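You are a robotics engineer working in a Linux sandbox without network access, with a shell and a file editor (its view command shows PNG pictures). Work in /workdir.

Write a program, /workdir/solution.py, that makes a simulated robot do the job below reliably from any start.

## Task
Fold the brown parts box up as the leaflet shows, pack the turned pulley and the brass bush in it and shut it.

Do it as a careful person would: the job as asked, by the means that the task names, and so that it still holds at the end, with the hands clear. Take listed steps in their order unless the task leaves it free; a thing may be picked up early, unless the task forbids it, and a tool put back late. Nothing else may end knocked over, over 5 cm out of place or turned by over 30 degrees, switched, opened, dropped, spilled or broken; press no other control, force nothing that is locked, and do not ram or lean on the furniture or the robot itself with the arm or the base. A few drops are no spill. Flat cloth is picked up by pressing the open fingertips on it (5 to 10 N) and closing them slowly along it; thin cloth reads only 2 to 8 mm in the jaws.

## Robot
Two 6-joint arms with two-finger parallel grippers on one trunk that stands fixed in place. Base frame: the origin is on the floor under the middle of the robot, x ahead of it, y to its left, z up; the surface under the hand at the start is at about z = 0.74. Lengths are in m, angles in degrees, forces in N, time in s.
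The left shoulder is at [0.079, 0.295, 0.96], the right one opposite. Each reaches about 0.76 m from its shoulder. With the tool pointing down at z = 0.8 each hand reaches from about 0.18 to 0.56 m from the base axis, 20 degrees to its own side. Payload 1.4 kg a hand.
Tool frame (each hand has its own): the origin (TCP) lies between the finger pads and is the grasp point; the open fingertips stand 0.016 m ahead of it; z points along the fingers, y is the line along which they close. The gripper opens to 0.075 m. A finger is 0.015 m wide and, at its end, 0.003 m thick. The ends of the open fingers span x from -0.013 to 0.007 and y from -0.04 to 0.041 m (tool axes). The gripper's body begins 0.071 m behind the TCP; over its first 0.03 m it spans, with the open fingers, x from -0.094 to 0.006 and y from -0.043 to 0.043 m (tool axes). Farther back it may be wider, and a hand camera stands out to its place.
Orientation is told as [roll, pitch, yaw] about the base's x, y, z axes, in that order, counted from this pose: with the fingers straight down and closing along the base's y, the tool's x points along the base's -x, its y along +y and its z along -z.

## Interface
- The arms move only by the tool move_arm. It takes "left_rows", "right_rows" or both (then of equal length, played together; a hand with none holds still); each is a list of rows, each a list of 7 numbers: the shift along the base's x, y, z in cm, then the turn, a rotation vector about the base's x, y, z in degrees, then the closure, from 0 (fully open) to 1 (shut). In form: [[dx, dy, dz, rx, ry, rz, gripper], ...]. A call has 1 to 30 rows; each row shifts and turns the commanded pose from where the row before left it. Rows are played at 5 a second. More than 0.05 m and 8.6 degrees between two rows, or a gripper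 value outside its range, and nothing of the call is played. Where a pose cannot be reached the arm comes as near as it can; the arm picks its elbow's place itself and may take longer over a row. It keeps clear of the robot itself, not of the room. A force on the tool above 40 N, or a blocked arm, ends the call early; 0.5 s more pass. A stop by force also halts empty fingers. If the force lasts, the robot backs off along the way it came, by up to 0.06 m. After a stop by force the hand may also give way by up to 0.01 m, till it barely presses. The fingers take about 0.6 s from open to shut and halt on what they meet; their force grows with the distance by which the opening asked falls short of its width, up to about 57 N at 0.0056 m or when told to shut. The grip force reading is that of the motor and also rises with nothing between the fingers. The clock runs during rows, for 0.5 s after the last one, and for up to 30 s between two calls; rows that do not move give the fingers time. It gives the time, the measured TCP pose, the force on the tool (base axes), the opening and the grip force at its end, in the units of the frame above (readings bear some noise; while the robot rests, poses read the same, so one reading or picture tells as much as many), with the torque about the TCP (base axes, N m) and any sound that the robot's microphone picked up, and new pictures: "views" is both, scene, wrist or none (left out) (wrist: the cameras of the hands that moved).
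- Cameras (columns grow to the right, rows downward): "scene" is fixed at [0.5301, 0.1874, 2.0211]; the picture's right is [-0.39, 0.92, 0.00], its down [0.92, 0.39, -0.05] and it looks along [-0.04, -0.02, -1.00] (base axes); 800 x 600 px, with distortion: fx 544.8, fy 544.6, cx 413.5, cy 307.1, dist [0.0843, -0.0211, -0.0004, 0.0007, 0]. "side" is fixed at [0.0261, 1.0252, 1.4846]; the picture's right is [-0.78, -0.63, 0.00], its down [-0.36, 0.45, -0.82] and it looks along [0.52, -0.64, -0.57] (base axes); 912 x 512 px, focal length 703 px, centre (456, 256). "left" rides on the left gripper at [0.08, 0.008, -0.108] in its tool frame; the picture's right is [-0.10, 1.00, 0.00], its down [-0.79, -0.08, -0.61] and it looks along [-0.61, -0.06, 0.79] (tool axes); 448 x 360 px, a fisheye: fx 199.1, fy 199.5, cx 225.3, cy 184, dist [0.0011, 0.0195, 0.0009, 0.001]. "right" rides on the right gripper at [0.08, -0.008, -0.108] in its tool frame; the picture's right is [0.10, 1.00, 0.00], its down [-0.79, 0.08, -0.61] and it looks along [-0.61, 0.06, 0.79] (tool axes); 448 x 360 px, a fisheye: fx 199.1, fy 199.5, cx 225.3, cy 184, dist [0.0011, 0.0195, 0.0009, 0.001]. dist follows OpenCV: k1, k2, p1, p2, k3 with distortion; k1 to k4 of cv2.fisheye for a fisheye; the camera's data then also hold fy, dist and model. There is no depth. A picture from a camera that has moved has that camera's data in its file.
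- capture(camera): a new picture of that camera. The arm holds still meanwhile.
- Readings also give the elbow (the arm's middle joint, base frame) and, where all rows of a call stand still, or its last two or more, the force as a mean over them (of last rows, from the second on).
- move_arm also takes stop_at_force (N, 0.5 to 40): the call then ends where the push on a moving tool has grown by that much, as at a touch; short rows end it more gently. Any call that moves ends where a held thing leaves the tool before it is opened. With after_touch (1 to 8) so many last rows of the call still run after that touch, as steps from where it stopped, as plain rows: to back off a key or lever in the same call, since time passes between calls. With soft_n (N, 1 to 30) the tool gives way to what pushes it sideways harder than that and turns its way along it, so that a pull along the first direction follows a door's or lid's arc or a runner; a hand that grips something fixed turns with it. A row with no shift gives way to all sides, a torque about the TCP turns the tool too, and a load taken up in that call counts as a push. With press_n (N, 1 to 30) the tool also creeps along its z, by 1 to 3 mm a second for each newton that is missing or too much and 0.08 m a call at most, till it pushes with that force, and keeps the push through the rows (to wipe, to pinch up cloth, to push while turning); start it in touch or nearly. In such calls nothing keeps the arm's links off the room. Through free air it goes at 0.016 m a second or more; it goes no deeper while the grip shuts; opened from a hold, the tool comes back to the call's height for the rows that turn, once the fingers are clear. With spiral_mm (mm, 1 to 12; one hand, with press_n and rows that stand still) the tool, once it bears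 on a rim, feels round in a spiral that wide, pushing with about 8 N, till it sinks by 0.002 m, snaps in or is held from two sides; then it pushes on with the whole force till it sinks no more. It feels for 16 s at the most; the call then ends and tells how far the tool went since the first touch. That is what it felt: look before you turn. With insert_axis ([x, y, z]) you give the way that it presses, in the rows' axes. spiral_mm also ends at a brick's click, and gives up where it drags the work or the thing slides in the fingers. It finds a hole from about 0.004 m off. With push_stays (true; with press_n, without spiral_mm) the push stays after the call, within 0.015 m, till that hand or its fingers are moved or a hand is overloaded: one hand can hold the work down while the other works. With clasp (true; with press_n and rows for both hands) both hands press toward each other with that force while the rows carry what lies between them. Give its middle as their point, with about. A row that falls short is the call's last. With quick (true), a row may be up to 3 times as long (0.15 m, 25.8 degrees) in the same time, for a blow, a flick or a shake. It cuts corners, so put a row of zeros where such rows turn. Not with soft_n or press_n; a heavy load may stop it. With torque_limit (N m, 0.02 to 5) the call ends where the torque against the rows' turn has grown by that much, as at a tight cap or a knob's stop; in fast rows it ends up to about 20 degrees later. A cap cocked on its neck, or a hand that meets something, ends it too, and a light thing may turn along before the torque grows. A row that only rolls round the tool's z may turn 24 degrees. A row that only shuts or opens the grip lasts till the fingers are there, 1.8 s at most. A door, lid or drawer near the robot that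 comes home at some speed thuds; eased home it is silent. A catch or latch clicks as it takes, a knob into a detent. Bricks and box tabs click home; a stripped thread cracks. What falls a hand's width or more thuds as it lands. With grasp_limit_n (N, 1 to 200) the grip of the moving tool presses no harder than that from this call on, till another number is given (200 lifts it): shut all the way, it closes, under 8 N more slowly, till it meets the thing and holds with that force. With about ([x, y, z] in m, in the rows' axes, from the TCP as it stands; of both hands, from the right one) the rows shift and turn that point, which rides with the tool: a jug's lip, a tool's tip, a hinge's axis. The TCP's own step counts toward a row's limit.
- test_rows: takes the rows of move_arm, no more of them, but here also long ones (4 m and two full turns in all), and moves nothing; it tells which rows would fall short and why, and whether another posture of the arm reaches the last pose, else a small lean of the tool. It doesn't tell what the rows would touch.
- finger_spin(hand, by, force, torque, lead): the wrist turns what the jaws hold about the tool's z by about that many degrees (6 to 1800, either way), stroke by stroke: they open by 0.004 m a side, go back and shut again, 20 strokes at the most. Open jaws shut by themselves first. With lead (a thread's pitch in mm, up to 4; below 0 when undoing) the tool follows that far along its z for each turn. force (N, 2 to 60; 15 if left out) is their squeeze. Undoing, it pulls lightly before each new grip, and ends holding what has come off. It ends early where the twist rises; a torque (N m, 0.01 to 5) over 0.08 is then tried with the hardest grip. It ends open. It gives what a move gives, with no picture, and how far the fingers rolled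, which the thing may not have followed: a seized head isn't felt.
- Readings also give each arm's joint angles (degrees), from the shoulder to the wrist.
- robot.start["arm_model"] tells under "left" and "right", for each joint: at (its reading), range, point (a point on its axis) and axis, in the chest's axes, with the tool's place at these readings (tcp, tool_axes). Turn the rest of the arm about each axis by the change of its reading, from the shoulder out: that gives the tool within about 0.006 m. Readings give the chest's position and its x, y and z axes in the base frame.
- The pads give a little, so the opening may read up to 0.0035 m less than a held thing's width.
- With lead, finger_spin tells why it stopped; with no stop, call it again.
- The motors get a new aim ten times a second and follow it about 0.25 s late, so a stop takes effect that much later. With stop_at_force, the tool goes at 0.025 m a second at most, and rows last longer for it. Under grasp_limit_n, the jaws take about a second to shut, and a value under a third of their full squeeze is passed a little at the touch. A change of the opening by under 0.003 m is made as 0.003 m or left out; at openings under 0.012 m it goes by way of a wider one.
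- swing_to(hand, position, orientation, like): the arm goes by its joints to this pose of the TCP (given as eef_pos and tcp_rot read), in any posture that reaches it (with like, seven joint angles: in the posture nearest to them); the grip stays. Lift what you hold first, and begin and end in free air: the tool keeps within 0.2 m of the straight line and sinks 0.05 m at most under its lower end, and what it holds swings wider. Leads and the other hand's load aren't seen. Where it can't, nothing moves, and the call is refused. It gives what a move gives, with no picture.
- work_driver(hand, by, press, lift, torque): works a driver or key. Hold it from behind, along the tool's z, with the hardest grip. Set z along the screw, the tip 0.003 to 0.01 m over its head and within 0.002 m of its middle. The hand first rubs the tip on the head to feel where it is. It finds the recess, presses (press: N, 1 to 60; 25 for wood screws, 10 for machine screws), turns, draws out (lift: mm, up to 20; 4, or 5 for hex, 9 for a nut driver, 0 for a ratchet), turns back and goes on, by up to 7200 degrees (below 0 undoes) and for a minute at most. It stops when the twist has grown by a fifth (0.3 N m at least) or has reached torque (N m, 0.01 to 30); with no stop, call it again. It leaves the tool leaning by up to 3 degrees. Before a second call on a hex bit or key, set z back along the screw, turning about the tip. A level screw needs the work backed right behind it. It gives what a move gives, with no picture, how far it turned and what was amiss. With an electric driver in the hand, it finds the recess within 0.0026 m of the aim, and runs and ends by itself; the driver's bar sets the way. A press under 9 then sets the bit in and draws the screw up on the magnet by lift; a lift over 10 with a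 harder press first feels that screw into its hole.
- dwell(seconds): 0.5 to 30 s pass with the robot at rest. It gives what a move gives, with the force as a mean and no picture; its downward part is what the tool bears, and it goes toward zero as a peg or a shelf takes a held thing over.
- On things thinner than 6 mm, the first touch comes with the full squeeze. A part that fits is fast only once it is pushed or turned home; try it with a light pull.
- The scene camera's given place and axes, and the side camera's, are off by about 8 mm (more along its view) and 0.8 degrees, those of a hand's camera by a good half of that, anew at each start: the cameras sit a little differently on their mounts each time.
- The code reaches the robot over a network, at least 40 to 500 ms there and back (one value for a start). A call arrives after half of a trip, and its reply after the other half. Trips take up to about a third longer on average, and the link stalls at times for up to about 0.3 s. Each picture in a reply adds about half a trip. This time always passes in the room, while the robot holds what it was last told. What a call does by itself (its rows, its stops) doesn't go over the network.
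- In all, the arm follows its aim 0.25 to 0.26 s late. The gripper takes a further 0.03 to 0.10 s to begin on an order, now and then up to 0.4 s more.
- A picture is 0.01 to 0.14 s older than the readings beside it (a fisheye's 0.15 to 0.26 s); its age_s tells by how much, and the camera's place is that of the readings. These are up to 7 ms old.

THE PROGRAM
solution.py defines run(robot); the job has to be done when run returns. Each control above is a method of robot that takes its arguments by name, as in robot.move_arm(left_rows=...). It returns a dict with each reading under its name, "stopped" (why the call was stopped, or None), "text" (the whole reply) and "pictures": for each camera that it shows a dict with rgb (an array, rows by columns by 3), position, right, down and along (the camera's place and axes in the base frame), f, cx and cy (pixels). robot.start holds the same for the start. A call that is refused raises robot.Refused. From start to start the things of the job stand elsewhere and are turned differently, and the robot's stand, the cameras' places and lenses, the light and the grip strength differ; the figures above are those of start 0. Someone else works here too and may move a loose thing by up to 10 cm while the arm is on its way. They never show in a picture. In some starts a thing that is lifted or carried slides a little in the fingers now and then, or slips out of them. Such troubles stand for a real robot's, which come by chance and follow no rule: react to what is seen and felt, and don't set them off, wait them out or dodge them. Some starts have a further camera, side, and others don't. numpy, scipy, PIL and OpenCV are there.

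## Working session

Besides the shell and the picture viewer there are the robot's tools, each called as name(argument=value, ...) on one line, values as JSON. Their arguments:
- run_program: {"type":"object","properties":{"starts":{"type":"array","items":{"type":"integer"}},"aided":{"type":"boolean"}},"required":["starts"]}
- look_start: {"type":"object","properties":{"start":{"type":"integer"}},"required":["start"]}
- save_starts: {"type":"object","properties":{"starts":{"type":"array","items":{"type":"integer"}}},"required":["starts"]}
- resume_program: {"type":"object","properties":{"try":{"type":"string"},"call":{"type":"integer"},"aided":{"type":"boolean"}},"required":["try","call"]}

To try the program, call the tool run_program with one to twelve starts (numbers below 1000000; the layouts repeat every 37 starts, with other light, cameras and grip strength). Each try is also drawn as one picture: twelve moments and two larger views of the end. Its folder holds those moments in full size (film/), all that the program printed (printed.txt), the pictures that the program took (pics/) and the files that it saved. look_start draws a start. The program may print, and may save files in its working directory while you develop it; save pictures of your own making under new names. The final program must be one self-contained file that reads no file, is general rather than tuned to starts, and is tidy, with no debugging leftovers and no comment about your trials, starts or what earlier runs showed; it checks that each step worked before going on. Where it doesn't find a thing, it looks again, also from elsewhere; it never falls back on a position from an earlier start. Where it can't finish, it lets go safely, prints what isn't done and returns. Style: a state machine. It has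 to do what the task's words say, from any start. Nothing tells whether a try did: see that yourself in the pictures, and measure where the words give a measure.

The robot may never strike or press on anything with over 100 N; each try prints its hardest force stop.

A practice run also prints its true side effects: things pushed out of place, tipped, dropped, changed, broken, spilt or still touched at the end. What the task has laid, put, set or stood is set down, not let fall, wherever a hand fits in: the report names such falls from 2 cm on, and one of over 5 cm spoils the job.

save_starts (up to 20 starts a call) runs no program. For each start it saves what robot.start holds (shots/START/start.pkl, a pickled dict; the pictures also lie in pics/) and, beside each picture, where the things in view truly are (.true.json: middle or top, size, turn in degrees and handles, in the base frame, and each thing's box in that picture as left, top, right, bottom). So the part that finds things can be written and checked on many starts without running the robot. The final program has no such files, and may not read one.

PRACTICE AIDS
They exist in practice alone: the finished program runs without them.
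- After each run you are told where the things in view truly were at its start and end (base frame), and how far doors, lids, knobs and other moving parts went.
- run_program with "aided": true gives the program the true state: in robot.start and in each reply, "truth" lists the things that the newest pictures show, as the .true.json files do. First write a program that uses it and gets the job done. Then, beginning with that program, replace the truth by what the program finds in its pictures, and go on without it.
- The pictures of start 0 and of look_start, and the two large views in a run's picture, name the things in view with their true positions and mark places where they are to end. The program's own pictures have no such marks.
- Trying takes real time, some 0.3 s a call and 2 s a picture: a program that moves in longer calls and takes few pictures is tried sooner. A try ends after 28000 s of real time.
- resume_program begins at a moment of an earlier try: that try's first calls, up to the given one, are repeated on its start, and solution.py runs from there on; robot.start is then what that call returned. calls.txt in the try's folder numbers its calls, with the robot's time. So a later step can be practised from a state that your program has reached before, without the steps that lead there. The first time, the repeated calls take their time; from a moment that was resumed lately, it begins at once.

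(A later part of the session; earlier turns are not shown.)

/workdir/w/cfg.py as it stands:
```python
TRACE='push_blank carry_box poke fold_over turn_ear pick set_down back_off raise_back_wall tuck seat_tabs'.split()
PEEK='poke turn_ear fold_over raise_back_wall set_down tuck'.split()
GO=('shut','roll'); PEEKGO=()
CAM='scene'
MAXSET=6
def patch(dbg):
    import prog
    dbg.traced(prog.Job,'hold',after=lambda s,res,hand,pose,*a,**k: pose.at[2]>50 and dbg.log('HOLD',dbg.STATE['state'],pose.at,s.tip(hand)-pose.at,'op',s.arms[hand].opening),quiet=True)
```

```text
truly, at the end (base frame, m): brown parts box middle [0.366, -0.06, 0.741], turned 1.0 degrees; turned pulley middle [0.328, -0.059, 0.751], turned 72.0 degrees; brown parts box inside top [0.366, -0.058, 0.743], turned 1.0 degrees; brass bush middle [0.39, -0.058, 0.752], turned -145.0 degrees; brown parts box left front ear middle [0.305, -0.12, 0.771], turned to 89.6 degrees (shut 90.0, open 0.0); brown parts box wall top middle [0.368, -0.118, 0.8], turned to 80.5 degrees (shut 90.0, open 0.0); brown parts box front wall middle [0.368, -0.122, 0.771], turned to 89.6 degrees (shut 90.0, open 0.0); brown parts box inner wall middle [0.368, -0.115, 0.772], turned to 98.7 degrees (shut 90.0, open 0.0); brown parts box lid flap middle [0.367, -0.11, 0.777], turned to 88.5 degrees (shut 90.0, open 0.0); brown parts box left side middle [0.274, -0.062, 0.771], turned to 89.2 degrees (shut 90.0, open 0.0); brown parts box left lid wing middle [0.283, -0.058, 0.78], turned to 99.9 degrees (shut 90.0, open 0.0); brown parts box right front ear middle [0.43, -0.117, 0.771], turned to 89.6 degrees (shut 90.0, open 0.0); brown parts box lid middle [0.366, -0.053, 0.8], turned to 91.3 degrees (shut 90.0, open 0.0); brown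 parts box left back ear middle [0.303, -0.003, 0.771], turned to 89.5 degrees (shut 90.0, open 0.0); brown parts box back wall middle [0.365, 0.003, 0.771], turned to 87.8 degrees (shut 90.0, open 0.0); brown parts box right back ear middle [0.427, 0.0, 0.771], turned to 89.5 degrees (shut 90.0, open 0.0)
truly, parts that move: brown parts box left back ear turns from 90 (shut) to 0 (open) degrees: 0 at the start, -27.9 to 148.4 on the way, 89.5 at the end; brown parts box left lid wing turns from 90 (shut) to 0 (open) degrees: 0 at the start, -0.1 to 169.6 on the way, 99.9 at the end; brown parts box back wall turns from 90 (shut) to 0 (open) degrees: -0 at the start, -1.7 to 90.4 on the way, 87.8 at the end; brown parts box left side turns from 90 (shut) to 0 (open) degrees: -0 at the start, -0 to 146.9 on the way, 89.2 at the end; brown parts box lid turns from 90 (shut) to 0 (open) degrees: -0 at the start, -0.1 to 91.3 on the way, 91.3 at the end; brown parts box left front ear turns from 90 (shut) to 0 (open) degrees: -0 at the start, -27.9 to 139.3 on the way, 89.6 at the end; brown parts box lid flap turns from 90 (shut) to 0 (open) degrees: -0 at the start, -0 to 103.8 on the way, 88.5 at the end; brown parts box front wall turns from 90 (shut) to 0 (open) degrees: -0 at the start, -1 to 90.5 on the way, 89.6 at the end
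The box is folded, packed and shut.

start 3909: the program ran to its end; ended at 1376 s after 569 calls; force stops 0; side effects: none; picture: runs/134_start3909/film.png
truly, at the start (base frame, m): brown parts box middle [0.299, 0.182, 0.741], turned -106.0 degrees; turned pulley middle [0.186, -0.029, 0.748], turned 41.0 degrees; brown parts box inside top [0.3, 0.181, 0.743], turned -106.0 degrees; brass bush middle [0.392, -0.062, 0.749], turned -30.0 degrees; brown parts box left side middle [0.331, 0.298, 0.741], turned to -0.0 degrees (shut 90.0, open 0.0); brown parts box left back ear middle [0.415, 0.274, 0.741], turned to 0.0 degrees (shut 90.0, open 0.0); brown parts box left front ear middle [0.247, 0.321, 0.741], turned to -0.0 degrees (shut 90.0, open 0.0); brown parts box back wall middle [0.386, 0.157, 0.741], turned to -0.0 degrees (shut 90.0, open 0.0); brown parts box front wall middle [0.211, 0.206, 0.741], turned to -0.0 degrees (shut 90.0, open 0.0); brown parts box wall top middle [0.18, 0.215, 0.741], turned to -0.0 degrees (shut 90.0, open 0.0); brown parts box inner wall middle [0.149, 0.223, 0.741], turned to -0.0 degrees (shut 90.0, open 0.0); brown parts box left lid wing middle [0.5, 0.237, 0.741], turned to 0.0 degrees (shut 90.0, open 0.0); brown parts box lid middle [0.468, 0.134, 0.741], turned to -0.0 degrees (shut 90.0, open 0.0); brown parts box right side middle [0.266, 0.065, 0.741], turned to -0.0 degrees (shut 90.0, open 0.0); brown parts box right back ear middle [0.351, 0.042, 0.741], turned to 0.0 degrees (shut 90.0, open 0.0); brown parts box right front ear middle [0.182, 0.089, 0.741], turned to -0.0 degrees (shut 90.0, open 0.0)
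truly, at the end (base frame, m): brown parts box middle [0.36, -0.078, 0.741], turned -2.0 degrees; turned pulley middle [0.319, -0.076, 0.751], turned 25.0 degrees; brown parts box inside top [0.36, -0.077, 0.743], turned -2.0 degrees; brass bush middle [0.387, -0.076, 0.752], turned -68.0 degrees; brown parts box left front ear middle [0.296, -0.135, 0.771], turned to 89.6 degrees (shut 90.0, open 0.0); brown parts box wall top middle [0.358, -0.137, 0.8], turned to 81.3 degrees (shut 90.0, open 0.0); brown parts box front wall middle [0.358, -0.14, 0.771], turned to 89.6 degrees (shut 90.0, open 0.0); brown parts box inner wall middle [0.358, -0.133, 0.772], turned to 97.9 degrees (shut 90.0, open 0.0); brown parts box lid flap middle [0.359, -0.129, 0.775], turned to 87.9 degrees (shut 90.0, open 0.0); brown parts box right front ear middle [0.42, -0.139, 0.77], turned to 89.6 degrees (shut 90.0, open 0.0); brown parts box left side middle [0.269, -0.075, 0.771], turned to 89.7 degrees (shut 90.0, open 0.0); brown parts box left lid wing middle [0.278, -0.071, 0.779], turned to 101.7 degrees (shut 90.0, open 0.0); brown parts box lid middle [0.361, -0.071, 0.8], turned to 91.9 degrees (shut 90.0, open 0.0); brown parts box left back ear middle [0.3, -0.018, 0.771], turned to 89.5 degrees (shut 90.0, open 0.0); brown parts box back wall middle [0.363, -0.016, 0.771], turned to 87.8 degrees (shut 90.0, open 0.0); brown parts box right back ear middle [0.424, -0.022, 0.77], turned to 89.5 degrees (shut 90.0, open 0.0)
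truly, parts that move: brown parts box left side turns from 90 (shut) to 0 (open) degrees: -0 at the start, -0 to 148.3 on the way, 89.7 at the end; brown parts box left back ear turns from 90 (shut) to 0 (open) degrees: 0 at the start, -33.3 to 147.1 on the way, 89.5 at the end; brown parts box left front ear turns from 90 (shut) to 0 (open) degrees: -0 at the start, -33.4 to 140 on the way, 89.6 at the end; brown parts box back wall turns from 90 (shut) to 0 (open) degrees: -0 at the start, -1 to 90.4 on the way, 87.8 at the end; brown parts box front wall turns from 90 (shut) to 0 (open) degrees: -0 at the start, -0.7 to 90.4 on the way, 89.6 at the end; brown parts box wall top turns from 90 (shut) to 0 (open) degrees: -0 at the start, -0 to 97.6 on the way, 81.3 at the end; brown parts box inner wall turns from 90 (shut) to 0 (open) degrees: -0 at the start, -0 to 109.8 on the way, 97.9 at the end; brown parts box left lid wing turns from 90 (shut) to 0 (open) degrees: 0 at the start, 0 to 172 on the way, 101.7 at the end
The box is folded, packed and shut.

start 3910: the program ran to its end; ended at 1393 s after 588 calls; force stops 0; side effects: none; picture: runs/134_start3910/film.png
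truly, at the start (base frame, m): brown parts box middle [0.471, 0.199, 0.741], turned -85.0 degrees; turned pulley middle [0.283, 0.055, 0.748], turned 76.0 degrees; brown parts box inside top [0.473, 0.199, 0.743], turned -85.0 degrees; brass bush middle [0.397, -0.066, 0.749], turned 19.0 degrees; brown parts box inner wall middle [0.317, 0.186, 0.741], turned to -0.0 degrees (shut 90.0, open 0.0); brown parts box left front ear middle [0.374, 0.311, 0.741], turned to -0.0 degrees (shut 90.0, open 0.0); brown parts box wall top middle [0.349, 0.188, 0.741], turned to -0.0 degrees (shut 90.0, open 0.0); brown parts box front wall middle [0.381, 0.191, 0.741], turned to -0.0 degrees (shut 90.0, open 0.0); brown parts box left side middle [0.461, 0.319, 0.741], turned to -0.0 degrees (shut 90.0, open 0.0); brown parts box right front ear middle [0.394, 0.071, 0.741], turned to -0.0 degrees (shut 90.0, open 0.0); brown parts box left back ear middle [0.549, 0.326, 0.741], turned to 0.0 degrees (shut 90.0, open 0.0); brown parts box right side middle [0.481, 0.078, 0.741], turned to -0.0 degrees (shut 90.0, open 0.0); brown parts box back wall middle [0.562, 0.206, 0.741], turned to -0.0 degrees (shut 90.0, open 0.0); brown parts box right back ear middle [0.569, 0.086, 0.741], turned to 0.0 degrees (shut 90.0, open 0.0); brown parts box left lid wing middle [0.641, 0.321, 0.741], turned to 0.0 degrees (shut 90.0, open 0.0); brown parts box lid middle [0.647, 0.213, 0.741], turned to -0.0 degrees (shut 90.0, open 0.0)
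truly, at the end (base frame, m): brown parts box middle [0.368, -0.065, 0.741], turned 0.0 degrees; turned pulley middle [0.327, -0.066, 0.751], turned 15.0 degrees; brown parts box inside top [0.368, -0.064, 0.743], turned 0.0 degrees; brass bush middle [0.391, -0.065, 0.752], turned -16.0 degrees; brown parts box left front ear middle [0.305, -0.124, 0.771], turned to 89.6 degrees (shut 90.0, open 0.0); brown parts box wall top middle [0.368, -0.124, 0.8], turned to 80.5 degrees (shut 90.0, open 0.0); brown parts box front wall middle [0.368, -0.127, 0.771], turned to 89.6 degrees (shut 90.0, open 0.0); brown parts box inner wall middle [0.368, -0.12, 0.772], turned to 98.7 degrees (shut 90.0, open 0.0); brown parts box lid flap middle [0.368, -0.116, 0.777], turned to 88.4 degrees (shut 90.0, open 0.0); brown parts box left side middle [0.276, -0.065, 0.771], turned to 89.2 degrees (shut 90.0, open 0.0); brown parts box left lid wing middle [0.285, -0.061, 0.78], turned to 101.6 degrees (shut 90.0, open 0.0); brown parts box right front ear middle [0.43, -0.124, 0.771], turned to 89.6 degrees (shut 90.0, open 0.0); brown parts box lid middle [0.368, -0.058, 0.8], turned to 91.3 degrees (shut 90.0, open 0.0); brown parts box left back ear middle [0.306, -0.007, 0.771], turned to 89.5 degrees (shut 90.0, open 0.0); brown parts box back wall middle [0.368, -0.003, 0.771], turned to 87.8 degrees (shut 90.0, open 0.0); brown parts box right back ear middle [0.43, -0.007, 0.771], turned to 89.5 degrees (shut 90.0, open 0.0)
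truly, parts that move: brown parts box inner wall turns from 90 (shut) to 0 (open) degrees: -0 at the start, -0 to 111.6 on the way, 98.7 at the end; brown parts box left front ear turns from 90 (shut) to 0 (open) degrees: -0 at the start, -28.9 to 139.6 on the way, 89.6 at the end; brown parts box wall top turns from 90 (shut) to 0 (open) degrees: -0 at the start, -0 to 97.2 on the way, 80.5 at the end; brown parts box front wall turns from 90 (shut) to 0 (open) degrees: -0 at the start, -1.5 to 90.6 on the way, 89.6 at the end; brown parts box left side turns from 90 (shut) to 0 (open) degrees: -0 at the start, -0 to 147.3 on the way, 89.2 at the end; brown parts box right front ear turns from 90 (shut) to 0 (open) degrees: -0 at the start, -28.1 to 139.6 on the way, 89.6 at the end; brown parts box left back ear turns from 90 (shut) to 0 (open) degrees: 0 at the start, -28.8 to 148.1 on the way, 89.5 at the end; brown parts box right side turns from 90 (shut) to 0 (open) degrees: -0 at the start, -0 to 147.1 on the way, 89.8 at the end
The box is folded, packed and shut.

start 3911: the program ran to its end; ended at 1304 s after 576 calls; force stops 0; side effects: none; picture: runs/134_start3911/film.png
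truly, at the start (base frame, m): brown parts box middle [0.443, 0.202, 0.741], turned -175.0 degrees; turned pulley middle [0.343, -0.065, 0.748], turned 167.0 degrees; brown parts box inside top [0.443, 0.201, 0.743], turned -175.0 degrees; brass bush middle [0.54, -0.121, 0.749], turned -74.0 degrees; brown parts box right side middle [0.323, 0.192, 0.741], turned to -0.0 degrees (shut 90.0, open 0.0); brown parts box right back ear middle [0.33, 0.105, 0.741], turned to 0.0 degrees (shut 90.0, open 0.0); brown parts box back wall middle [0.45, 0.112, 0.741], turned to -0.0 degrees (shut 90.0, open 0.0); brown parts box right front ear middle [0.316, 0.28, 0.741], turned to -0.0 degrees (shut 90.0, open 0.0); brown parts box front wall middle [0.435, 0.293, 0.741], turned to -0.0 degrees (shut 90.0, open 0.0); brown parts box right lid wing middle [0.35, 0.015, 0.741], turned to 0.0 degrees (shut 90.0, open 0.0); brown parts box lid middle [0.457, 0.027, 0.741], turned to -0.0 degrees (shut 90.0, open 0.0); brown parts box wall top middle [0.433, 0.325, 0.741], turned to -0.0 degrees (shut 90.0, open 0.0); brown parts box inner wall middle [0.43, 0.357, 0.741], turned to -0.0 degrees (shut 90.0, open 0.0); brown parts box left side middle [0.563, 0.212, 0.741], turned to -0.0 degrees (shut 90.0, open 0.0); brown parts box left back ear middle [0.57, 0.125, 0.741], turned to 0.0 degrees (shut 90.0, open 0.0); brown parts box left front ear middle [0.556, 0.3, 0.741], turned to -0.0 degrees (shut 90.0, open 0.0)
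truly, at the end (base frame, m): brown parts box middle [0.358, -0.056, 0.741], turned 0.0 degrees; turned pulley middle [0.322, -0.053, 0.751], turned 130.0 degrees; brown parts box inside top [0.358, -0.055, 0.743], turned 0.0 degrees; brass bush middle [0.388, -0.053, 0.752], turned -173.0 degrees; brown parts box left front ear middle [0.296, -0.115, 0.771], turned to 89.6 degrees (shut 90.0, open 0.0); brown parts box wall top middle [0.358, -0.115, 0.8], turned to 80.7 degrees (shut 90.0, open 0.0); brown parts box front wall middle [0.358, -0.118, 0.771], turned to 89.6 degrees (shut 90.0, open 0.0); brown parts box inner wall middle [0.358, -0.111, 0.772], turned to 98.5 degrees (shut 90.0, open 0.0); brown parts box lid flap middle [0.358, -0.107, 0.775], turned to 87.9 degrees (shut 90.0, open 0.0); brown parts box left side middle [0.266, -0.057, 0.771], turned to 89.3 degrees (shut 90.0, open 0.0); brown parts box left lid wing middle [0.274, -0.053, 0.779], turned to 98.5 degrees (shut 90.0, open 0.0); brown parts box right front ear middle [0.42, -0.114, 0.771], turned to 89.6 degrees (shut 90.0, open 0.0); brown parts box left back ear middle [0.295, 0.002, 0.771], turned to 89.5 degrees (shut 90.0, open 0.0); brown parts box lid middle [0.358, -0.049, 0.8], turned to 91.9 degrees (shut 90.0, open 0.0); brown parts box back wall middle [0.357, 0.006, 0.771], turned to 87.8 degrees (shut 90.0, open 0.0); brown parts box right back ear middle [0.419, 0.002, 0.771], turned to 89.5 degrees (shut 90.0, open 0.0)
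truly, parts that move: brown parts box right side turns from 90 (shut) to 0 (open) degrees: -0 at the start, -0 to 147.6 on the way, 89.8 at the end; brown parts box right back ear turns from 90 (shut) to 0 (open) degrees: 0 at the start, -30.3 to 147.3 on the way, 89.5 at the end; brown parts box back wall turns from 90 (shut) to 0 (open) degrees: -0 at the start, -2.9 to 90.4 on the way, 87.8 at the end; brown parts box right front ear turns from 90 (shut) to 0 (open) degrees: -0 at the start, -30.3 to 139.7 on the way, 89.6 at the end; brown parts box front wall turns from 90 (shut) to 0 (open) degrees: -0 at the start, -0.1 to 90.5 on the way, 89.6 at the end; brown parts box right lid wing turns from 90 (shut) to 0 (open) degrees: 0 at the start, 0 to 165.2 on the way, 97.4 at the end; brown parts box lid turns from 90 (shut) to 0 (open) degrees: -0 at the start, -0.1 to 91.9 on the way, 91.9 at the end; brown parts box wall top turns from 90 (shut) to 0 (open) degrees: -0 at the start, -0 to 97.5 on the way, 80.7 at the end
The box is folded, packed and shut.

start 3912: the program ran to its end; ended at 1310 s after 596 calls; force stops 0; side effects: none; picture: runs/134_start3912/film.png
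truly, at the start (base frame, m): brown parts box middle [0.275, 0.163, 0.741], turned -95.0 degrees; turned pulley middle [0.409, -0.234, 0.748], turned 80.0 degrees; brown parts box inside top [0.276, 0.162, 0.743], turned -95.0 degrees; brass bush middle [0.38, -0.061, 0.749], turned 108.0 degrees; brown parts box right back ear middle [0.352, 0.035, 0.741], turned to 0.0 degrees (shut 90.0, open 0.0); brown parts box right side middle [0.264, 0.042, 0.741], turned to -0.0 degrees (shut 90.0, open 0.0); brown parts box back wall middle [0.365, 0.155, 0.741], turned to -0.0 degrees (shut 90.0, open 0.0); brown parts box right lid wing middle [0.444, 0.04, 0.741], turned to 0.0 degrees (shut 90.0, open 0.0); brown parts box right front ear middle [0.177, 0.05, 0.741], turned to -0.0 degrees (shut 90.0, open 0.0); brown parts box front wall middle [0.184, 0.17, 0.741], turned to -0.0 degrees (shut 90.0, open 0.0); brown parts box left side middle [0.285, 0.283, 0.741], turned to -0.0 degrees (shut 90.0, open 0.0); brown parts box lid middle [0.45, 0.148, 0.741], turned to -0.0 degrees (shut 90.0, open 0.0); brown parts box wall top middle [0.152, 0.173, 0.741], turned to -0.0 degrees (shut 90.0, open 0.0); brown parts box left back ear middle [0.372, 0.275, 0.741], turned to 0.0 degrees (shut 90.0, open 0.0); brown parts box inner wall middle [0.12, 0.176, 0.741], turned to -0.0 degrees (shut 90.0, open 0.0); brown parts box left front ear middle [0.197, 0.29, 0.741], turned to -0.0 degrees (shut 90.0, open 0.0)
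truly, at the end (base frame, m): brown parts box middle [0.349, -0.053, 0.741], turned -1.0 degrees; turned pulley middle [0.31, -0.052, 0.751], turned 68.0 degrees; brown parts box inside top [0.349, -0.051, 0.743], turned -1.0 degrees; brass bush middle [0.377, -0.052, 0.752], turned 46.0 degrees; brown parts box left front ear middle [0.286, -0.111, 0.771], turned to 89.6 degrees (shut 90.0, open 0.0); brown parts box wall top middle [0.348, -0.111, 0.8], turned to 80.5 degrees (shut 90.0, open 0.0); brown parts box front wall middle [0.348, -0.115, 0.771], turned to 89.6 degrees (shut 90.0, open 0.0); brown parts box inner wall middle [0.348, -0.108, 0.772], turned to 98.7 degrees (shut 90.0, open 0.0); brown parts box lid flap middle [0.348, -0.103, 0.776], turned to 88.3 degrees (shut 90.0, open 0.0); brown parts box left side middle [0.257, -0.052, 0.771], turned to 89.4 degrees (shut 90.0, open 0.0); brown parts box left lid wing middle [0.266, -0.048, 0.78], turned to 99.6 degrees (shut 90.0, open 0.0); brown parts box left back ear middle [0.287, 0.006, 0.771], turned to 89.5 degrees (shut 90.0, open 0.0); brown parts box back wall middle [0.35, 0.01, 0.771], turned to 87.8 degrees (shut 90.0, open 0.0); brown parts box lid middle [0.349, -0.046, 0.8], turned to 91.5 degrees (shut 90.0, open 0.0); brown parts box right back ear middle [0.412, 0.005, 0.771], turned to 89.5 degrees (shut 90.0, open 0.0); brown parts box right lid wing middle [0.432, -0.05, 0.78], turned to 100.3 degrees (shut 90.0, open 0.0)
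truly, parts that move: brown parts box right back ear turns from 90 (shut) to 0 (open) degrees: 0 at the start, -29.2 to 147.7 on the way, 89.5 at the end; brown parts box right side turns from 90 (shut) to 0 (open) degrees: -0 at the start, -0 to 147.4 on the way, 89.4 at the end; brown parts box back wall turns from 90 (shut) to 0 (open) degrees: -0 at the start, -1.4 to 90.4 on the way, 87.8 at the end; brown parts box right lid wing turns from 90 (shut) to 0 (open) degrees: 0 at the start, -0.1 to 170.4 on the way, 100.3 at the end; brown parts box right front ear turns from 90 (shut) to 0 (open) degrees: -0 at the start, -29.3 to 139.8 on the way, 89.6 at the end; brown parts box front wall turns from 90 (shut) to 0 (open) degrees: -0 at the start, -0.4 to 90.5 on the way, 89.6 at the end; brown parts box left side turns from 90 (shut) to 0 (open) degrees: -0 at the start, -0 to 149.6 on the way, 89.4 at the end; brown parts box lid turns from 90 (shut) to 0 (open) degrees: -0 at the start, -0 to 91.5 on the way, 91.5 at the end
The box is folded, packed and shut.

start 3913: the program ran to its end; ended at 1391 s after 611 calls; force stops 0; side effects: none; picture: runs/134_start3913/film.png
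truly, at the start (base frame, m): brown parts box middle [0.474, 0.203, 0.741], turned 49.0 degrees; turned pulley middle [0.29, -0.09, 0.748], turned -42.0 degrees; brown parts box inside top [0.473, 0.205, 0.743], turned 49.0 degrees; brass bush middle [0.258, 0.099, 0.749], turned 29.0 degrees; brown parts box left side middle [0.394, 0.113, 0.741], turned to -0.0 degrees (shut 90.0, open 0.0); brown parts box left back ear middle [0.329, 0.171, 0.741], turned to 0.0 degrees (shut 90.0, open 0.0); brown parts box left lid wing middle [0.268, 0.241, 0.741], turned to 0.0 degrees (shut 90.0, open 0.0); brown parts box left front ear middle [0.46, 0.055, 0.741], turned to -0.0 degrees (shut 90.0, open 0.0); brown parts box back wall middle [0.406, 0.263, 0.741], turned to -0.0 degrees (shut 90.0, open 0.0); brown parts box lid middle [0.342, 0.32, 0.741], turned to -0.0 degrees (shut 90.0, open 0.0); brown parts box lid flap middle [0.281, 0.373, 0.741], turned to -0.0 degrees (shut 90.0, open 0.0); brown parts box right lid wing middle [0.411, 0.403, 0.741], turned to 0.0 degrees (shut 90.0, open 0.0); brown parts box right back ear middle [0.488, 0.352, 0.741], turned to 0.0 degrees (shut 90.0, open 0.0); brown parts box front wall middle [0.542, 0.143, 0.741], turned to -0.0 degrees (shut 90.0, open 0.0); brown parts box right side middle [0.554, 0.294, 0.741], turned to -0.0 degrees (shut 90.0, open 0.0); brown parts box wall top middle [0.566, 0.122, 0.741], turned to -0.0 degrees (shut 90.0, open 0.0)
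truly, at the end (base frame, m): brown parts box middle [0.356, -0.065, 0.741], turned -1.0 degrees; turned pulley middle [0.317, -0.062, 0.751], turned -84.0 degrees; brown parts box inside top [0.356, -0.063, 0.743], turned -1.0 degrees; brass bush middle [0.38, -0.065, 0.752], turned -37.0 degrees; brown parts box left front ear middle [0.293, -0.122, 0.771], turned to 89.6 degrees (shut 90.0, open 0.0); brown parts box wall top middle [0.355, -0.123, 0.8], turned to 80.4 degrees (shut 90.0, open 0.0); brown parts box front wall middle [0.355, -0.127, 0.771], turned to 89.6 degrees (shut 90.0, open 0.0); brown parts box inner wall middle [0.355, -0.12, 0.772], turned to 98.8 degrees (shut 90.0, open 0.0); brown parts box lid flap middle [0.355, -0.115, 0.777], turned to 88.6 degrees (shut 90.0, open 0.0); brown parts box right front ear middle [0.417, -0.124, 0.771], turned to 89.6 degrees (shut 90.0, open 0.0); brown parts box left lid wing middle [0.273, -0.06, 0.78], turned to 101.1 degrees (shut 90.0, open 0.0); brown parts box left side middle [0.264, -0.064, 0.771], turned to 89.3 degrees (shut 90.0, open 0.0); brown parts box lid middle [0.356, -0.058, 0.8], turned to 91.2 degrees (shut 90.0, open 0.0); brown parts box left back ear middle [0.295, -0.006, 0.771], turned to 89.5 degrees (shut 90.0, open 0.0); brown parts box back wall middle [0.357, -0.002, 0.771], turned to 87.8 degrees (shut 90.0, open 0.0); brown parts box right back ear middle [0.419, -0.008, 0.771], turned to 89.5 degrees (shut 90.0, open 0.0)
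truly, parts that move: brown parts box left side turns from 90 (shut) to 0 (open) degrees: -0 at the start, -0 to 147.7 on the way, 89.3 at the end; brown parts box left back ear turns from 90 (shut) to 0 (open) degrees: 0 at the start, -30.6 to 147.3 on the way, 89.5 at the end; brown parts box left lid wing turns from 90 (shut) to 0 (open) degrees: 0 at the start, 0 to 171.5 on the way, 101.1 at the end; brown parts box left front ear turns from 90 (shut) to 0 (open) degrees: -0 at the start, -30.7 to 140.2 on the way, 89.6 at the end; brown parts box back wall turns from 90 (shut) to 0 (open) degrees: -0 at the start, -0.9 to 90.4 on the way, 87.8 at the end; brown parts box lid turns from 90 (shut) to 0 (open) degrees: -0 at the start, -0.1 to 91.2 on the way, 91.2 at the end; brown parts box lid flap turns from 90 (shut) to 0 (open) degrees: -0 at the start, -0 to 101.8 on the way, 88.6 at the end; brown parts box right lid wing turns from 90 (shut) to 0 (open) degrees: 0 at the start, 0 to 168.6 on the way, 99.4 at the end
The box is folded, packed and shut.

start 3915: the program ran to its end; ended at 1485 s after 582 calls; force stops 0; side effects: none; picture: runs/134_start3915/film.png
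truly, at the start (base frame, m): brown parts box middle [0.464, 0.066, 0.741], turned 56.0 degrees; turned pulley middle [0.321, -0.117, 0.748], turned -62.0 degrees; brown parts box inside top [0.463, 0.067, 0.743], turned 56.0 degrees; brass bush middle [0.229, -0.04, 0.749], turned -2.0 degrees; brown parts box lid middle [0.318, 0.165, 0.741], turned to -0.0 degrees (shut 90.0, open 0.0); brown parts box back wall middle [0.389, 0.117, 0.741], turned to -0.0 degrees (shut 90.0, open 0.0); brown parts box right lid wing middle [0.376, 0.256, 0.741], turned to 0.0 degrees (shut 90.0, open 0.0); brown parts box lid flap middle [0.251, 0.21, 0.741], turned to -0.0 degrees (shut 90.0, open 0.0); brown parts box right back ear middle [0.459, 0.215, 0.741], turned to 0.0 degrees (shut 90.0, open 0.0); brown parts box left lid wing middle [0.256, 0.077, 0.741], turned to 0.0 degrees (shut 90.0, open 0.0); brown parts box left back ear middle [0.324, 0.015, 0.741], turned to 0.0 degrees (shut 90.0, open 0.0); brown parts box right side middle [0.532, 0.166, 0.741], turned to -0.0 degrees (shut 90.0, open 0.0); brown parts box left side middle [0.397, -0.034, 0.741], turned to -0.0 degrees (shut 90.0, open 0.0); brown parts box front wall middle [0.54, 0.015, 0.741], turned to -0.0 degrees (shut 90.0, open 0.0); brown parts box right front ear middle [0.605, 0.117, 0.741], turned to -0.0 degrees (shut 90.0, open 0.0); brown parts box left front ear middle [0.47, -0.083, 0.741], turned to -0.0 degrees (shut 90.0, open 0.0)
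truly, at the end (base frame, m): brown parts box middle [0.357, -0.056, 0.741], turned 1.0 degrees; turned pulley middle [0.318, -0.055, 0.751], turned -97.0 degrees; brown parts box inside top [0.357, -0.054, 0.743], turned 1.0 degrees; brass bush middle [0.38, -0.053, 0.752], turned -58.0 degrees; brown parts box left front ear middle [0.295, -0.115, 0.771], turned to 89.6 degrees (shut 90.0, open 0.0); brown parts box wall top middle [0.357, -0.114, 0.8], turned to 80.7 degrees (shut 90.0, open 0.0); brown parts box front wall middle [0.358, -0.117, 0.771], turned to 89.6 degrees (shut 90.0, open 0.0); brown parts box inner wall middle [0.357, -0.11, 0.772], turned to 98.5 degrees (shut 90.0, open 0.0); brown parts box lid flap middle [0.357, -0.106, 0.777], turned to 88.4 degrees (shut 90.0, open 0.0); brown parts box right front ear middle [0.42, -0.113, 0.771], turned to 89.6 degrees (shut 90.0, open 0.0); brown parts box left lid wing middle [0.272, -0.053, 0.78], turned to 98.1 degrees (shut 90.0, open 0.0); brown parts box left side middle [0.265, -0.057, 0.771], turned to 89.2 degrees (shut 90.0, open 0.0); brown parts box lid middle [0.356, -0.048, 0.8], turned to 91.4 degrees (shut 90.0, open 0.0); brown parts box left back ear middle [0.293, 0.002, 0.771], turned to 89.6 degrees (shut 90.0, open 0.0); brown parts box back wall middle [0.356, 0.007, 0.771], turned to 87.8 degrees (shut 90.0, open 0.0); brown parts box right back ear middle [0.418, 0.004, 0.771], turned to 89.5 degrees (shut 90.0, open 0.0)
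truly, parts that move: brown parts box lid turns from 90 (shut) to 0 (open) degrees: -0 at the start, -0.1 to 91.4 on the way, 91.4 at the end; brown parts box back wall turns from 90 (shut) to 0 (open) degrees: -0 at the start, -1.1 to 90.4 on the way, 87.8 at the end; brown parts box right lid wing turns from 90 (shut) to 0 (open) degrees: 0 at the start, 0 to 171.6 on the way, 101.4 at the end; brown parts box lid flap turns from 90 (shut) to 0 (open) degrees: -0 at the start, -0 to 107.6 on the way, 88.4 at the end; brown parts box right back ear turns from 90 (shut) to 0 (open) degrees: 0 at the start, -28.1 to 147.5 on the way, 89.5 at the end; brown parts box left lid wing turns from 90 (shut) to 0 (open) degrees: 0 at the start, -0.1 to 166.8 on the way, 98.1 at the end; brown parts box left back ear turns from 90 (shut) to 0 (open) degrees: 0 at the start, -29.4 to 148.4 on the way, 89.6 at the end; brown parts box right side turns from 90 (shut) to 0 (open) degrees: -0 at the start, -0 to 147.1 on the way, 89.9 at the end
The box is folded, packed and shut.
```

View /workdir/runs/134_start3913/film.png

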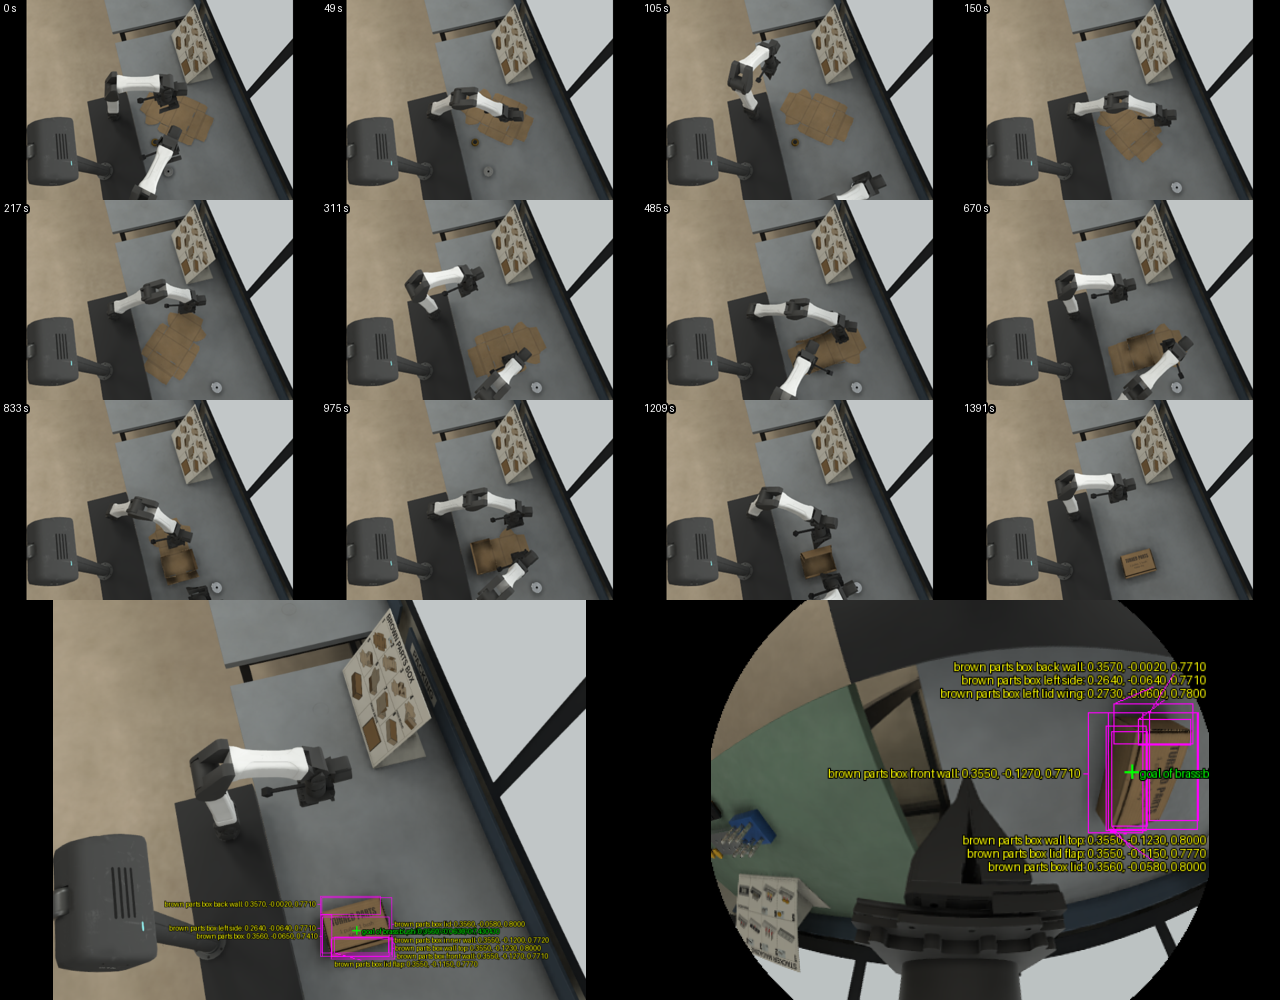

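```bash
cd /workdir; cp solution.py w/solution_134.py; rm -rf /tmp/src_134; cp -r src /tmp/src_134; ls w/*.png /tmp/*leaf* 2>/dev/null | head -20
```

```text
w/blank0.png
w/leaf0.png
w/m.png
w/scenes0.png
w/scenes1.png
w/scenes2.png
w/scenes3.png
w/top0.png
w/top1.png
```

View /workdir/w/leaf0.png

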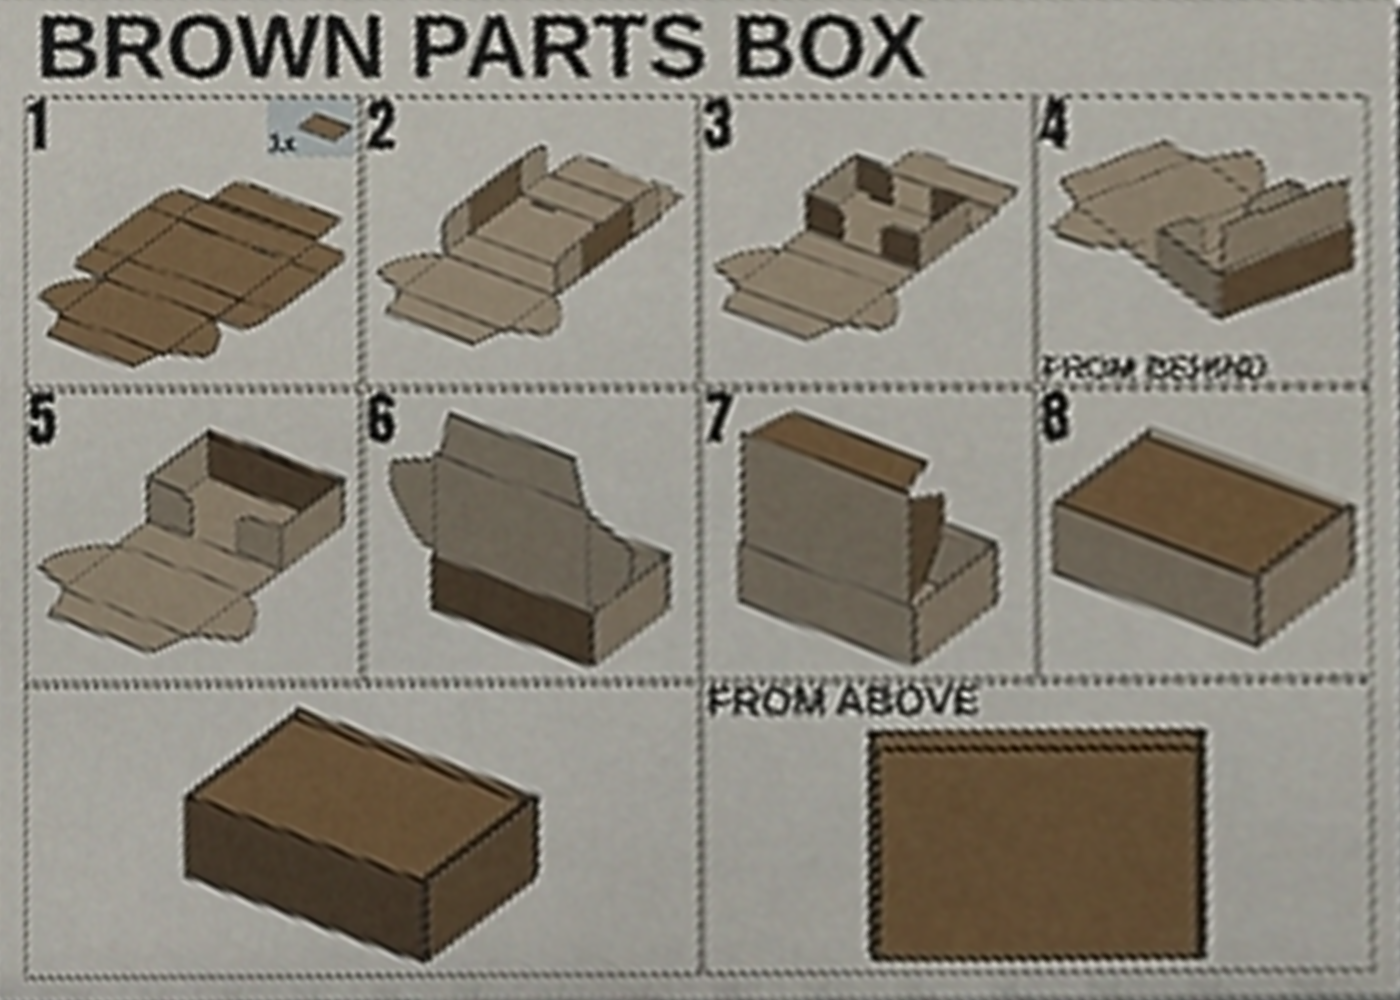

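```bash
cd /workdir; sed -n 38,160p w/dbg.py; grep -n "=====" runs/131_start3889/out.txt; sed -n '/===== flap/,/===== pack/p' runs/131_start3889/out.txt | cut -c1-200
```

```text
    return {k:np.array(T[n]['centre'])*1e3-TABLE_TOP for k,n in (('pulley','turned pulley'),('bush','brass bush')) if n in T}
class Proxy:
    def __init__(s,r): s.r=r; s.start=r.start; s.Refused=r.Refused; s.aided='truth' in r.start
    def __getattr__(s,name):
        def call(**k):
            STATE['calls']+=1
            try: rep=getattr(s.r,name)(**k)
            except s.r.Refused as e:
                log('REFUSED',name,e); raise
            STATE['time']=rep.get('time',STATE['time']); STATE['reply']=rep
            if name=='capture' and 'truth' in rep: STATE['truth']={t['name']:t for t in rep['truth']}
            if rep.get('stopped'): log('STOPPED',rep['stopped'])
            for line in rep['text'].splitlines():
                if line.startswith('heard') or 'out of reach' in line: log('TEXT',line[:200])
            return rep
        return call
def peek(label='',cam='scene'):
    job=STATE['job']; r=job.rig.robot
    if not r.aided and cam=='scene' : return
    if cam=='side' and CFG.get('NOSIDE'): cam='scene'
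    r.capture(camera=cam); T=STATE['truth']
    if T:
        now=dict(true_angles(T)); old=STATE.setdefault('shown',{}); new={k:v for k,v in now.items() if abs(v-old.get(k,0))>=1}; old.update(new)
        tp=true_place(T); tilt=T.get('brown parts box',{}).get('tilt'); moved=tp is not None and distance(tp,STATE.get('shownplace',tp+9))>1.4
        if moved: STATE['shownplace']=tp
        log('TRUE',label,tp if moved else '','tilt%d'%tilt if tilt else '',' '.join('%s%.0f'%(SHORT[k],v) for k,v in new.items()),*[k[0]+fmt(v) for k,v in true_parts(T).items() if STATE['state'] in('pack','clear')])
def traced(cls,name,after=None,quiet=False):
    f=getattr(cls,name)
    @functools.wraps(f)
    def g(self,*a,**k):
        if not quiet: log(name,*a)
        STATE['depth']+=1
        try:
            res=f(self,*a,**k)
            if after: after(self,res,*a,**k)
            return res
        finally: STATE['depth']-=1
    setattr(cls,name,g)
def save_view(view,**extra):
    STATE['nview']+=1
    lens={k:v for k,v in view.lens.items() if k!='rgb'}
    pickle.dump(dict(lens=lens,png=cv2.imencode('.png',view.lens['rgb'][...,::-1])[1],arm=view.arm,table=[t.astype(np.int16) for t in view.table],truth=getattr(view,'truth',None),**extra),open('v%03d.pkl'%STATE['nview'],'wb'))
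    return 'v%d'%STATE['nview']
def checkpoint():
    s,state=STATE['job'],STATE['state']
    robot,s.rig.robot=s.rig.robot,None; views,s.views=s.views,(s.views if state in('survey','calibrate','clear') else [])
    pickle.dump((s,state,STATE['calls']),open('s_%d.pkl'%(STATE['calls']),'wb')); s.rig.robot,s.views=robot,views
def install():
    vi=View.__init__
    def view_init(s,*a,**k): vi(s,*a,**k); s.truth=STATE['truth']; s.table=a[2:]
    View.__init__=view_init
    fe=prog.fit_edges
    def fit(*a,**k): STATE['fit']=fe(*a,**k); return STATE['fit']
    prog.fit_edges=fit
    lo=Tracker.locate
    def locate(s,view,guesses=({},),calibrate=False):
        before=s.place; n=save_view(view,place=s.place,angles=dict(s.angles),guesses=guesses,calibrate=calibrate,spread=s.spread.copy(),kind='box'); t=time.process_time(); les=sum(s.lessons.values())
        ok=lo(s,view,guesses,calibrate); f=STATE['fit']; T=view.truth; tp=true_place(T) if T else None
        d=lambda a,b: vec(*(a-b)[:2],wrap(a[2]-b[2]))
        log('locate',n,view.arm.hand[0],'OK' if ok else 'FAIL','L'*(sum(s.lessons.values())-les),'m%d c%.2f s%.2f'%(f.matched,f.conflict,f.spill),s.place,'mv',d(s.place,before),*(('err',d(s.place,tp)) if tp is not None else ()),
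            *(('|',{k:s.angles.get(k,0) for k in guesses[0]}) if guesses[0] else ()),*(('| T',{k:true_angles(T).get(k,999) for k in guesses[0]}) if T and guesses[0] else ()))
        if STATE['state'] not in('survey','calibrate','clear'): checkpoint()
        return ok
    Tracker.locate=locate
    sp=Hands.spot_part
    fp=prog.find_part
    def find_part_(*a,**k): STATE['part']=fp(*a,**k); return STATE['part']
    prog.find_part=find_part_
    def spot_part(s,view,part,*a,**k):
        at=sp(s,view,part,*a,**k); n=save_view(view,kind='part',part=part.name,args=a); tp=true_parts(view.truth or {}).get(part.name); best,cl=STATE['part'][:2]
        log('spot',n,part,'OK' if at is not None else 'none','%.2f'%cl,best[:2],*(('err',(best-tp)[:2]) if tp is not None else ()))
        return at
    Hands.spot_part=spot_part
    for name in CFG.get('TRACE',()):
        if hasattr(Job,name): traced(Job,name,after=(lambda s,res,*a,n=name,**k: peek(n)) if name in CFG.get('PEEK',()) else None)
    if CFG.get('GO'):
        def after(s,res,hand,*poses,**k):
            if STATE.get('state') in CFG['GO']:
                p=poses[-1]; r=STATE['reply']
                log('go',hand[0],p.at,'miss',s.tip(hand,p.point)-p.at,*(('rot',turn_of(about_z(-s.box.place[2])@s.arms[hand].measured().turn@p.turn.T)) if CFG.get('ROT') else ()),'op',s.arms[hand].opening,'/%.0f'%r[hand+'_finger_force'],'F',np.array(r[hand+'_contact_force'])@about_z(s.box.place[2]))
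                if STATE.get('state') in CFG.get('PEEKGO',()): peek(cam=CFG.get('CAM','scene'))
        traced(Job,'go',after=after,quiet=True)
        go=Job.go
        def split(s,hand,*poses,**k):
            if CFG.get('SPLIT') and CFG['SPLIT'](STATE['state'],hand,sys._getframe(1).f_code.co_name):
                for p in poses[:-1]: go(s,hand,p,**{a:b for a,b in k.items() if a!='rest'})
                return go(s,hand,poses[-1],**k)
            return go(s,hand,*poses,**k)
        Job.go=split
    en=Job.enter
    def enter(s,state):
        STATE['state']=state; STATE['depth']=0
        checkpoint(); robot=s.rig.robot
        log('=====',state)
        if state==CFG.get('STOP'): peek('stop'); return 'done'
        try: return en(s,state)
        except (Setback,robot.Refused) as e:
            tb=traceback.extract_tb(e.__traceback__)
            log('SETBACK',e,'@',' '.join('%s:%d'%(f.name,f.lineno) for f in tb if f.filename.endswith('prog.py'))); peek('setback',CFG.get('CAM','scene'))
            STATE.setdefault('setbacks',Counter())[state]+=1
            if sum(STATE['setbacks'].values())>CFG.get('MAXSET',99): return 'done'
            raise
    Job.enter=enter
    if 'patch' in CFG: CFG['patch'](sys.modules[__name__])
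def run(robot):
    global OUT
    OUT=open('out.txt','w'); shutil.copy('/workdir/w/prog.py','prog_used.txt'); install(); t0=time.time()
    robot=Proxy(robot); STATE['truth']={t['name']:t for t in robot.start.get('truth',[])}; STATE['time']=robot.start.get('time',0)
    if CFG.get('RESUME'):
        job,state,STATE['calls']=pickle.load(open(CFG['RESUME'],'rb')); job.rig.robot=robot; state=CFG.get('STATE') or state
        if 'left_tcp_rot' in robot.start:
            for arm in job.arms.values(): arm.read(robot.start)
        job.__dict__.setdefault('tries',Counter()); job.box.angles={**dict.fromkeys(NAMES,0),**job.box.angles}; job.__dict__.setdefault('near_misses',Counter()); job.__dict__.setdefault('station',None); job.__dict__.setdefault('futile',[]); [a.__dict__.setdefault('table_colours',[]) for a in job.arms.values()]; job.box.__dict__.setdefault('foreign',.08)
        if job.planner: job.planner=Planner(job.rig,job.room)
    else: job,state=Job(robot),'survey'
    STATE['job']=job; STATE['state']=state
    try:
        if 'script' in CFG: CFG['script'](job,sys.modules[__name__])
        else: job.run(state)
    except Exception: log('CRASH',traceback.format_exc()); print(traceback.format_exc()[-400:])
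    log('END setbacks',str(dict(STATE.get('setbacks',{}))),'real %.0f s cpu %.0f s'%(time.time()-t0,time.process_time()))
@functools.lru_cache(None)
def old_whites_(D,hand):
1:   0    0.0 ===== survey
8:  11   17.1 ===== calibrate
17:  29   68.3 ===== clear
35:  62  126.7 ===== place
55: 108  225.0 ===== sides
70: 164  354.9 ===== ears
96: 288  663.6 ===== front_wall
106: 325  763.9 ===== roll
149: 372  842.6 ===== wings
169: 448 1013.0 ===== flap
180: 484 1097.9 ===== back_wall
187: 509 1166.6 ===== pack
204: 559 1245.6 ===== check_lid
206: 562 1252.1 ===== shut
233: 594 1320.6 ===== check_lid
 448 1013.0 ===== flap
 448 1013.0 carry_box [355.0 -65.0 0.0]
 451 1021.8  locate v80 r OK  m117 c0.00 s0.00 [285.6 1.0 -90.0] mv [0.3 -1.8 0.3] err [-11.4 -1.0 -0.6]
 458 1036.8  locate v81 r OK  m156 c0.00 s0.00 [355.8 -57.9 -0.8] mv [0.8 7.1 -0.8] err [-12.2 -1.9 -0.6]
 458 1036.8 fold_over left flap
 461 1042.0   locate v82 r OK  m134 c0.01 s0.00 [356.6 -57.3 -0.6] mv [0.8 0.5 0.2] err [-11.4 -1.3 -0.4]
 465 1050.6  locate v83 l OK  m81 c0.01 s0.00 [356.5 -59.0 -1.0] mv [-0.1 -1.7 -0.4] err [-11.5 -3.0 -0.8]
 465 1050.6  poke left flap 33 14
 474 1068.4   TRUE poke [368.0 -57.0 -0.2]  fl11
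 483 1097.9  locate v84 l OK  m177 c0.01 s0.00 [356.2 -58.1 -1.0] mv [-0.3 1.0 0.0] err [-11.8 -1.1 -0.8] | fl51 | T fl53
 484 1097.9  TRUE fold_over   fl53
 484 1097.9 ===== back_wall
 487 1105.6  locate v85 r OK  m146 c0.01 s0.00 [357.1 -59.2 -0.7] mv [0.9 -1.1 0.3] err [-10.9 -2.2 -0.5]
 489 1110.4  HOLD back_wall [0.0 -59.0 61.0] [-2.5 0.1 -3.4] op 5.2
 489 1110.4 raise_back_wall
 491 1113.2  locate v86 l OK  m167 c0.01 s0.01 [356.2 -57.9 -1.1] mv [-0.9 1.3 -0.4] err [-11.8 -1.9 -0.9]
 502 1145.3  TRUE raise_back_wall [368.0 -54.0 -0.0]  lfe91 bw82 l8
 509 1166.6 locate v87 l OK  m196 c0.00 s0.00 [355.3 -55.1 -1.6] mv [-0.9 2.7 -0.5] err [-12.7 -2.1 -1.3] | bw38 l3 fl50 | T bw39 fl53
 509 1166.6 ===== pack
```

```bash
cd /workdir; cmp solution.py w/solution_134.py && echo "solution.py = tested final (134)"; diff -r src /tmp/src_134 && echo "src unchanged"; ls runs | tail -3
```

```text
solution.py = tested final (134)
src unchanged
134_start3912
134_start3913
134_start3915
```

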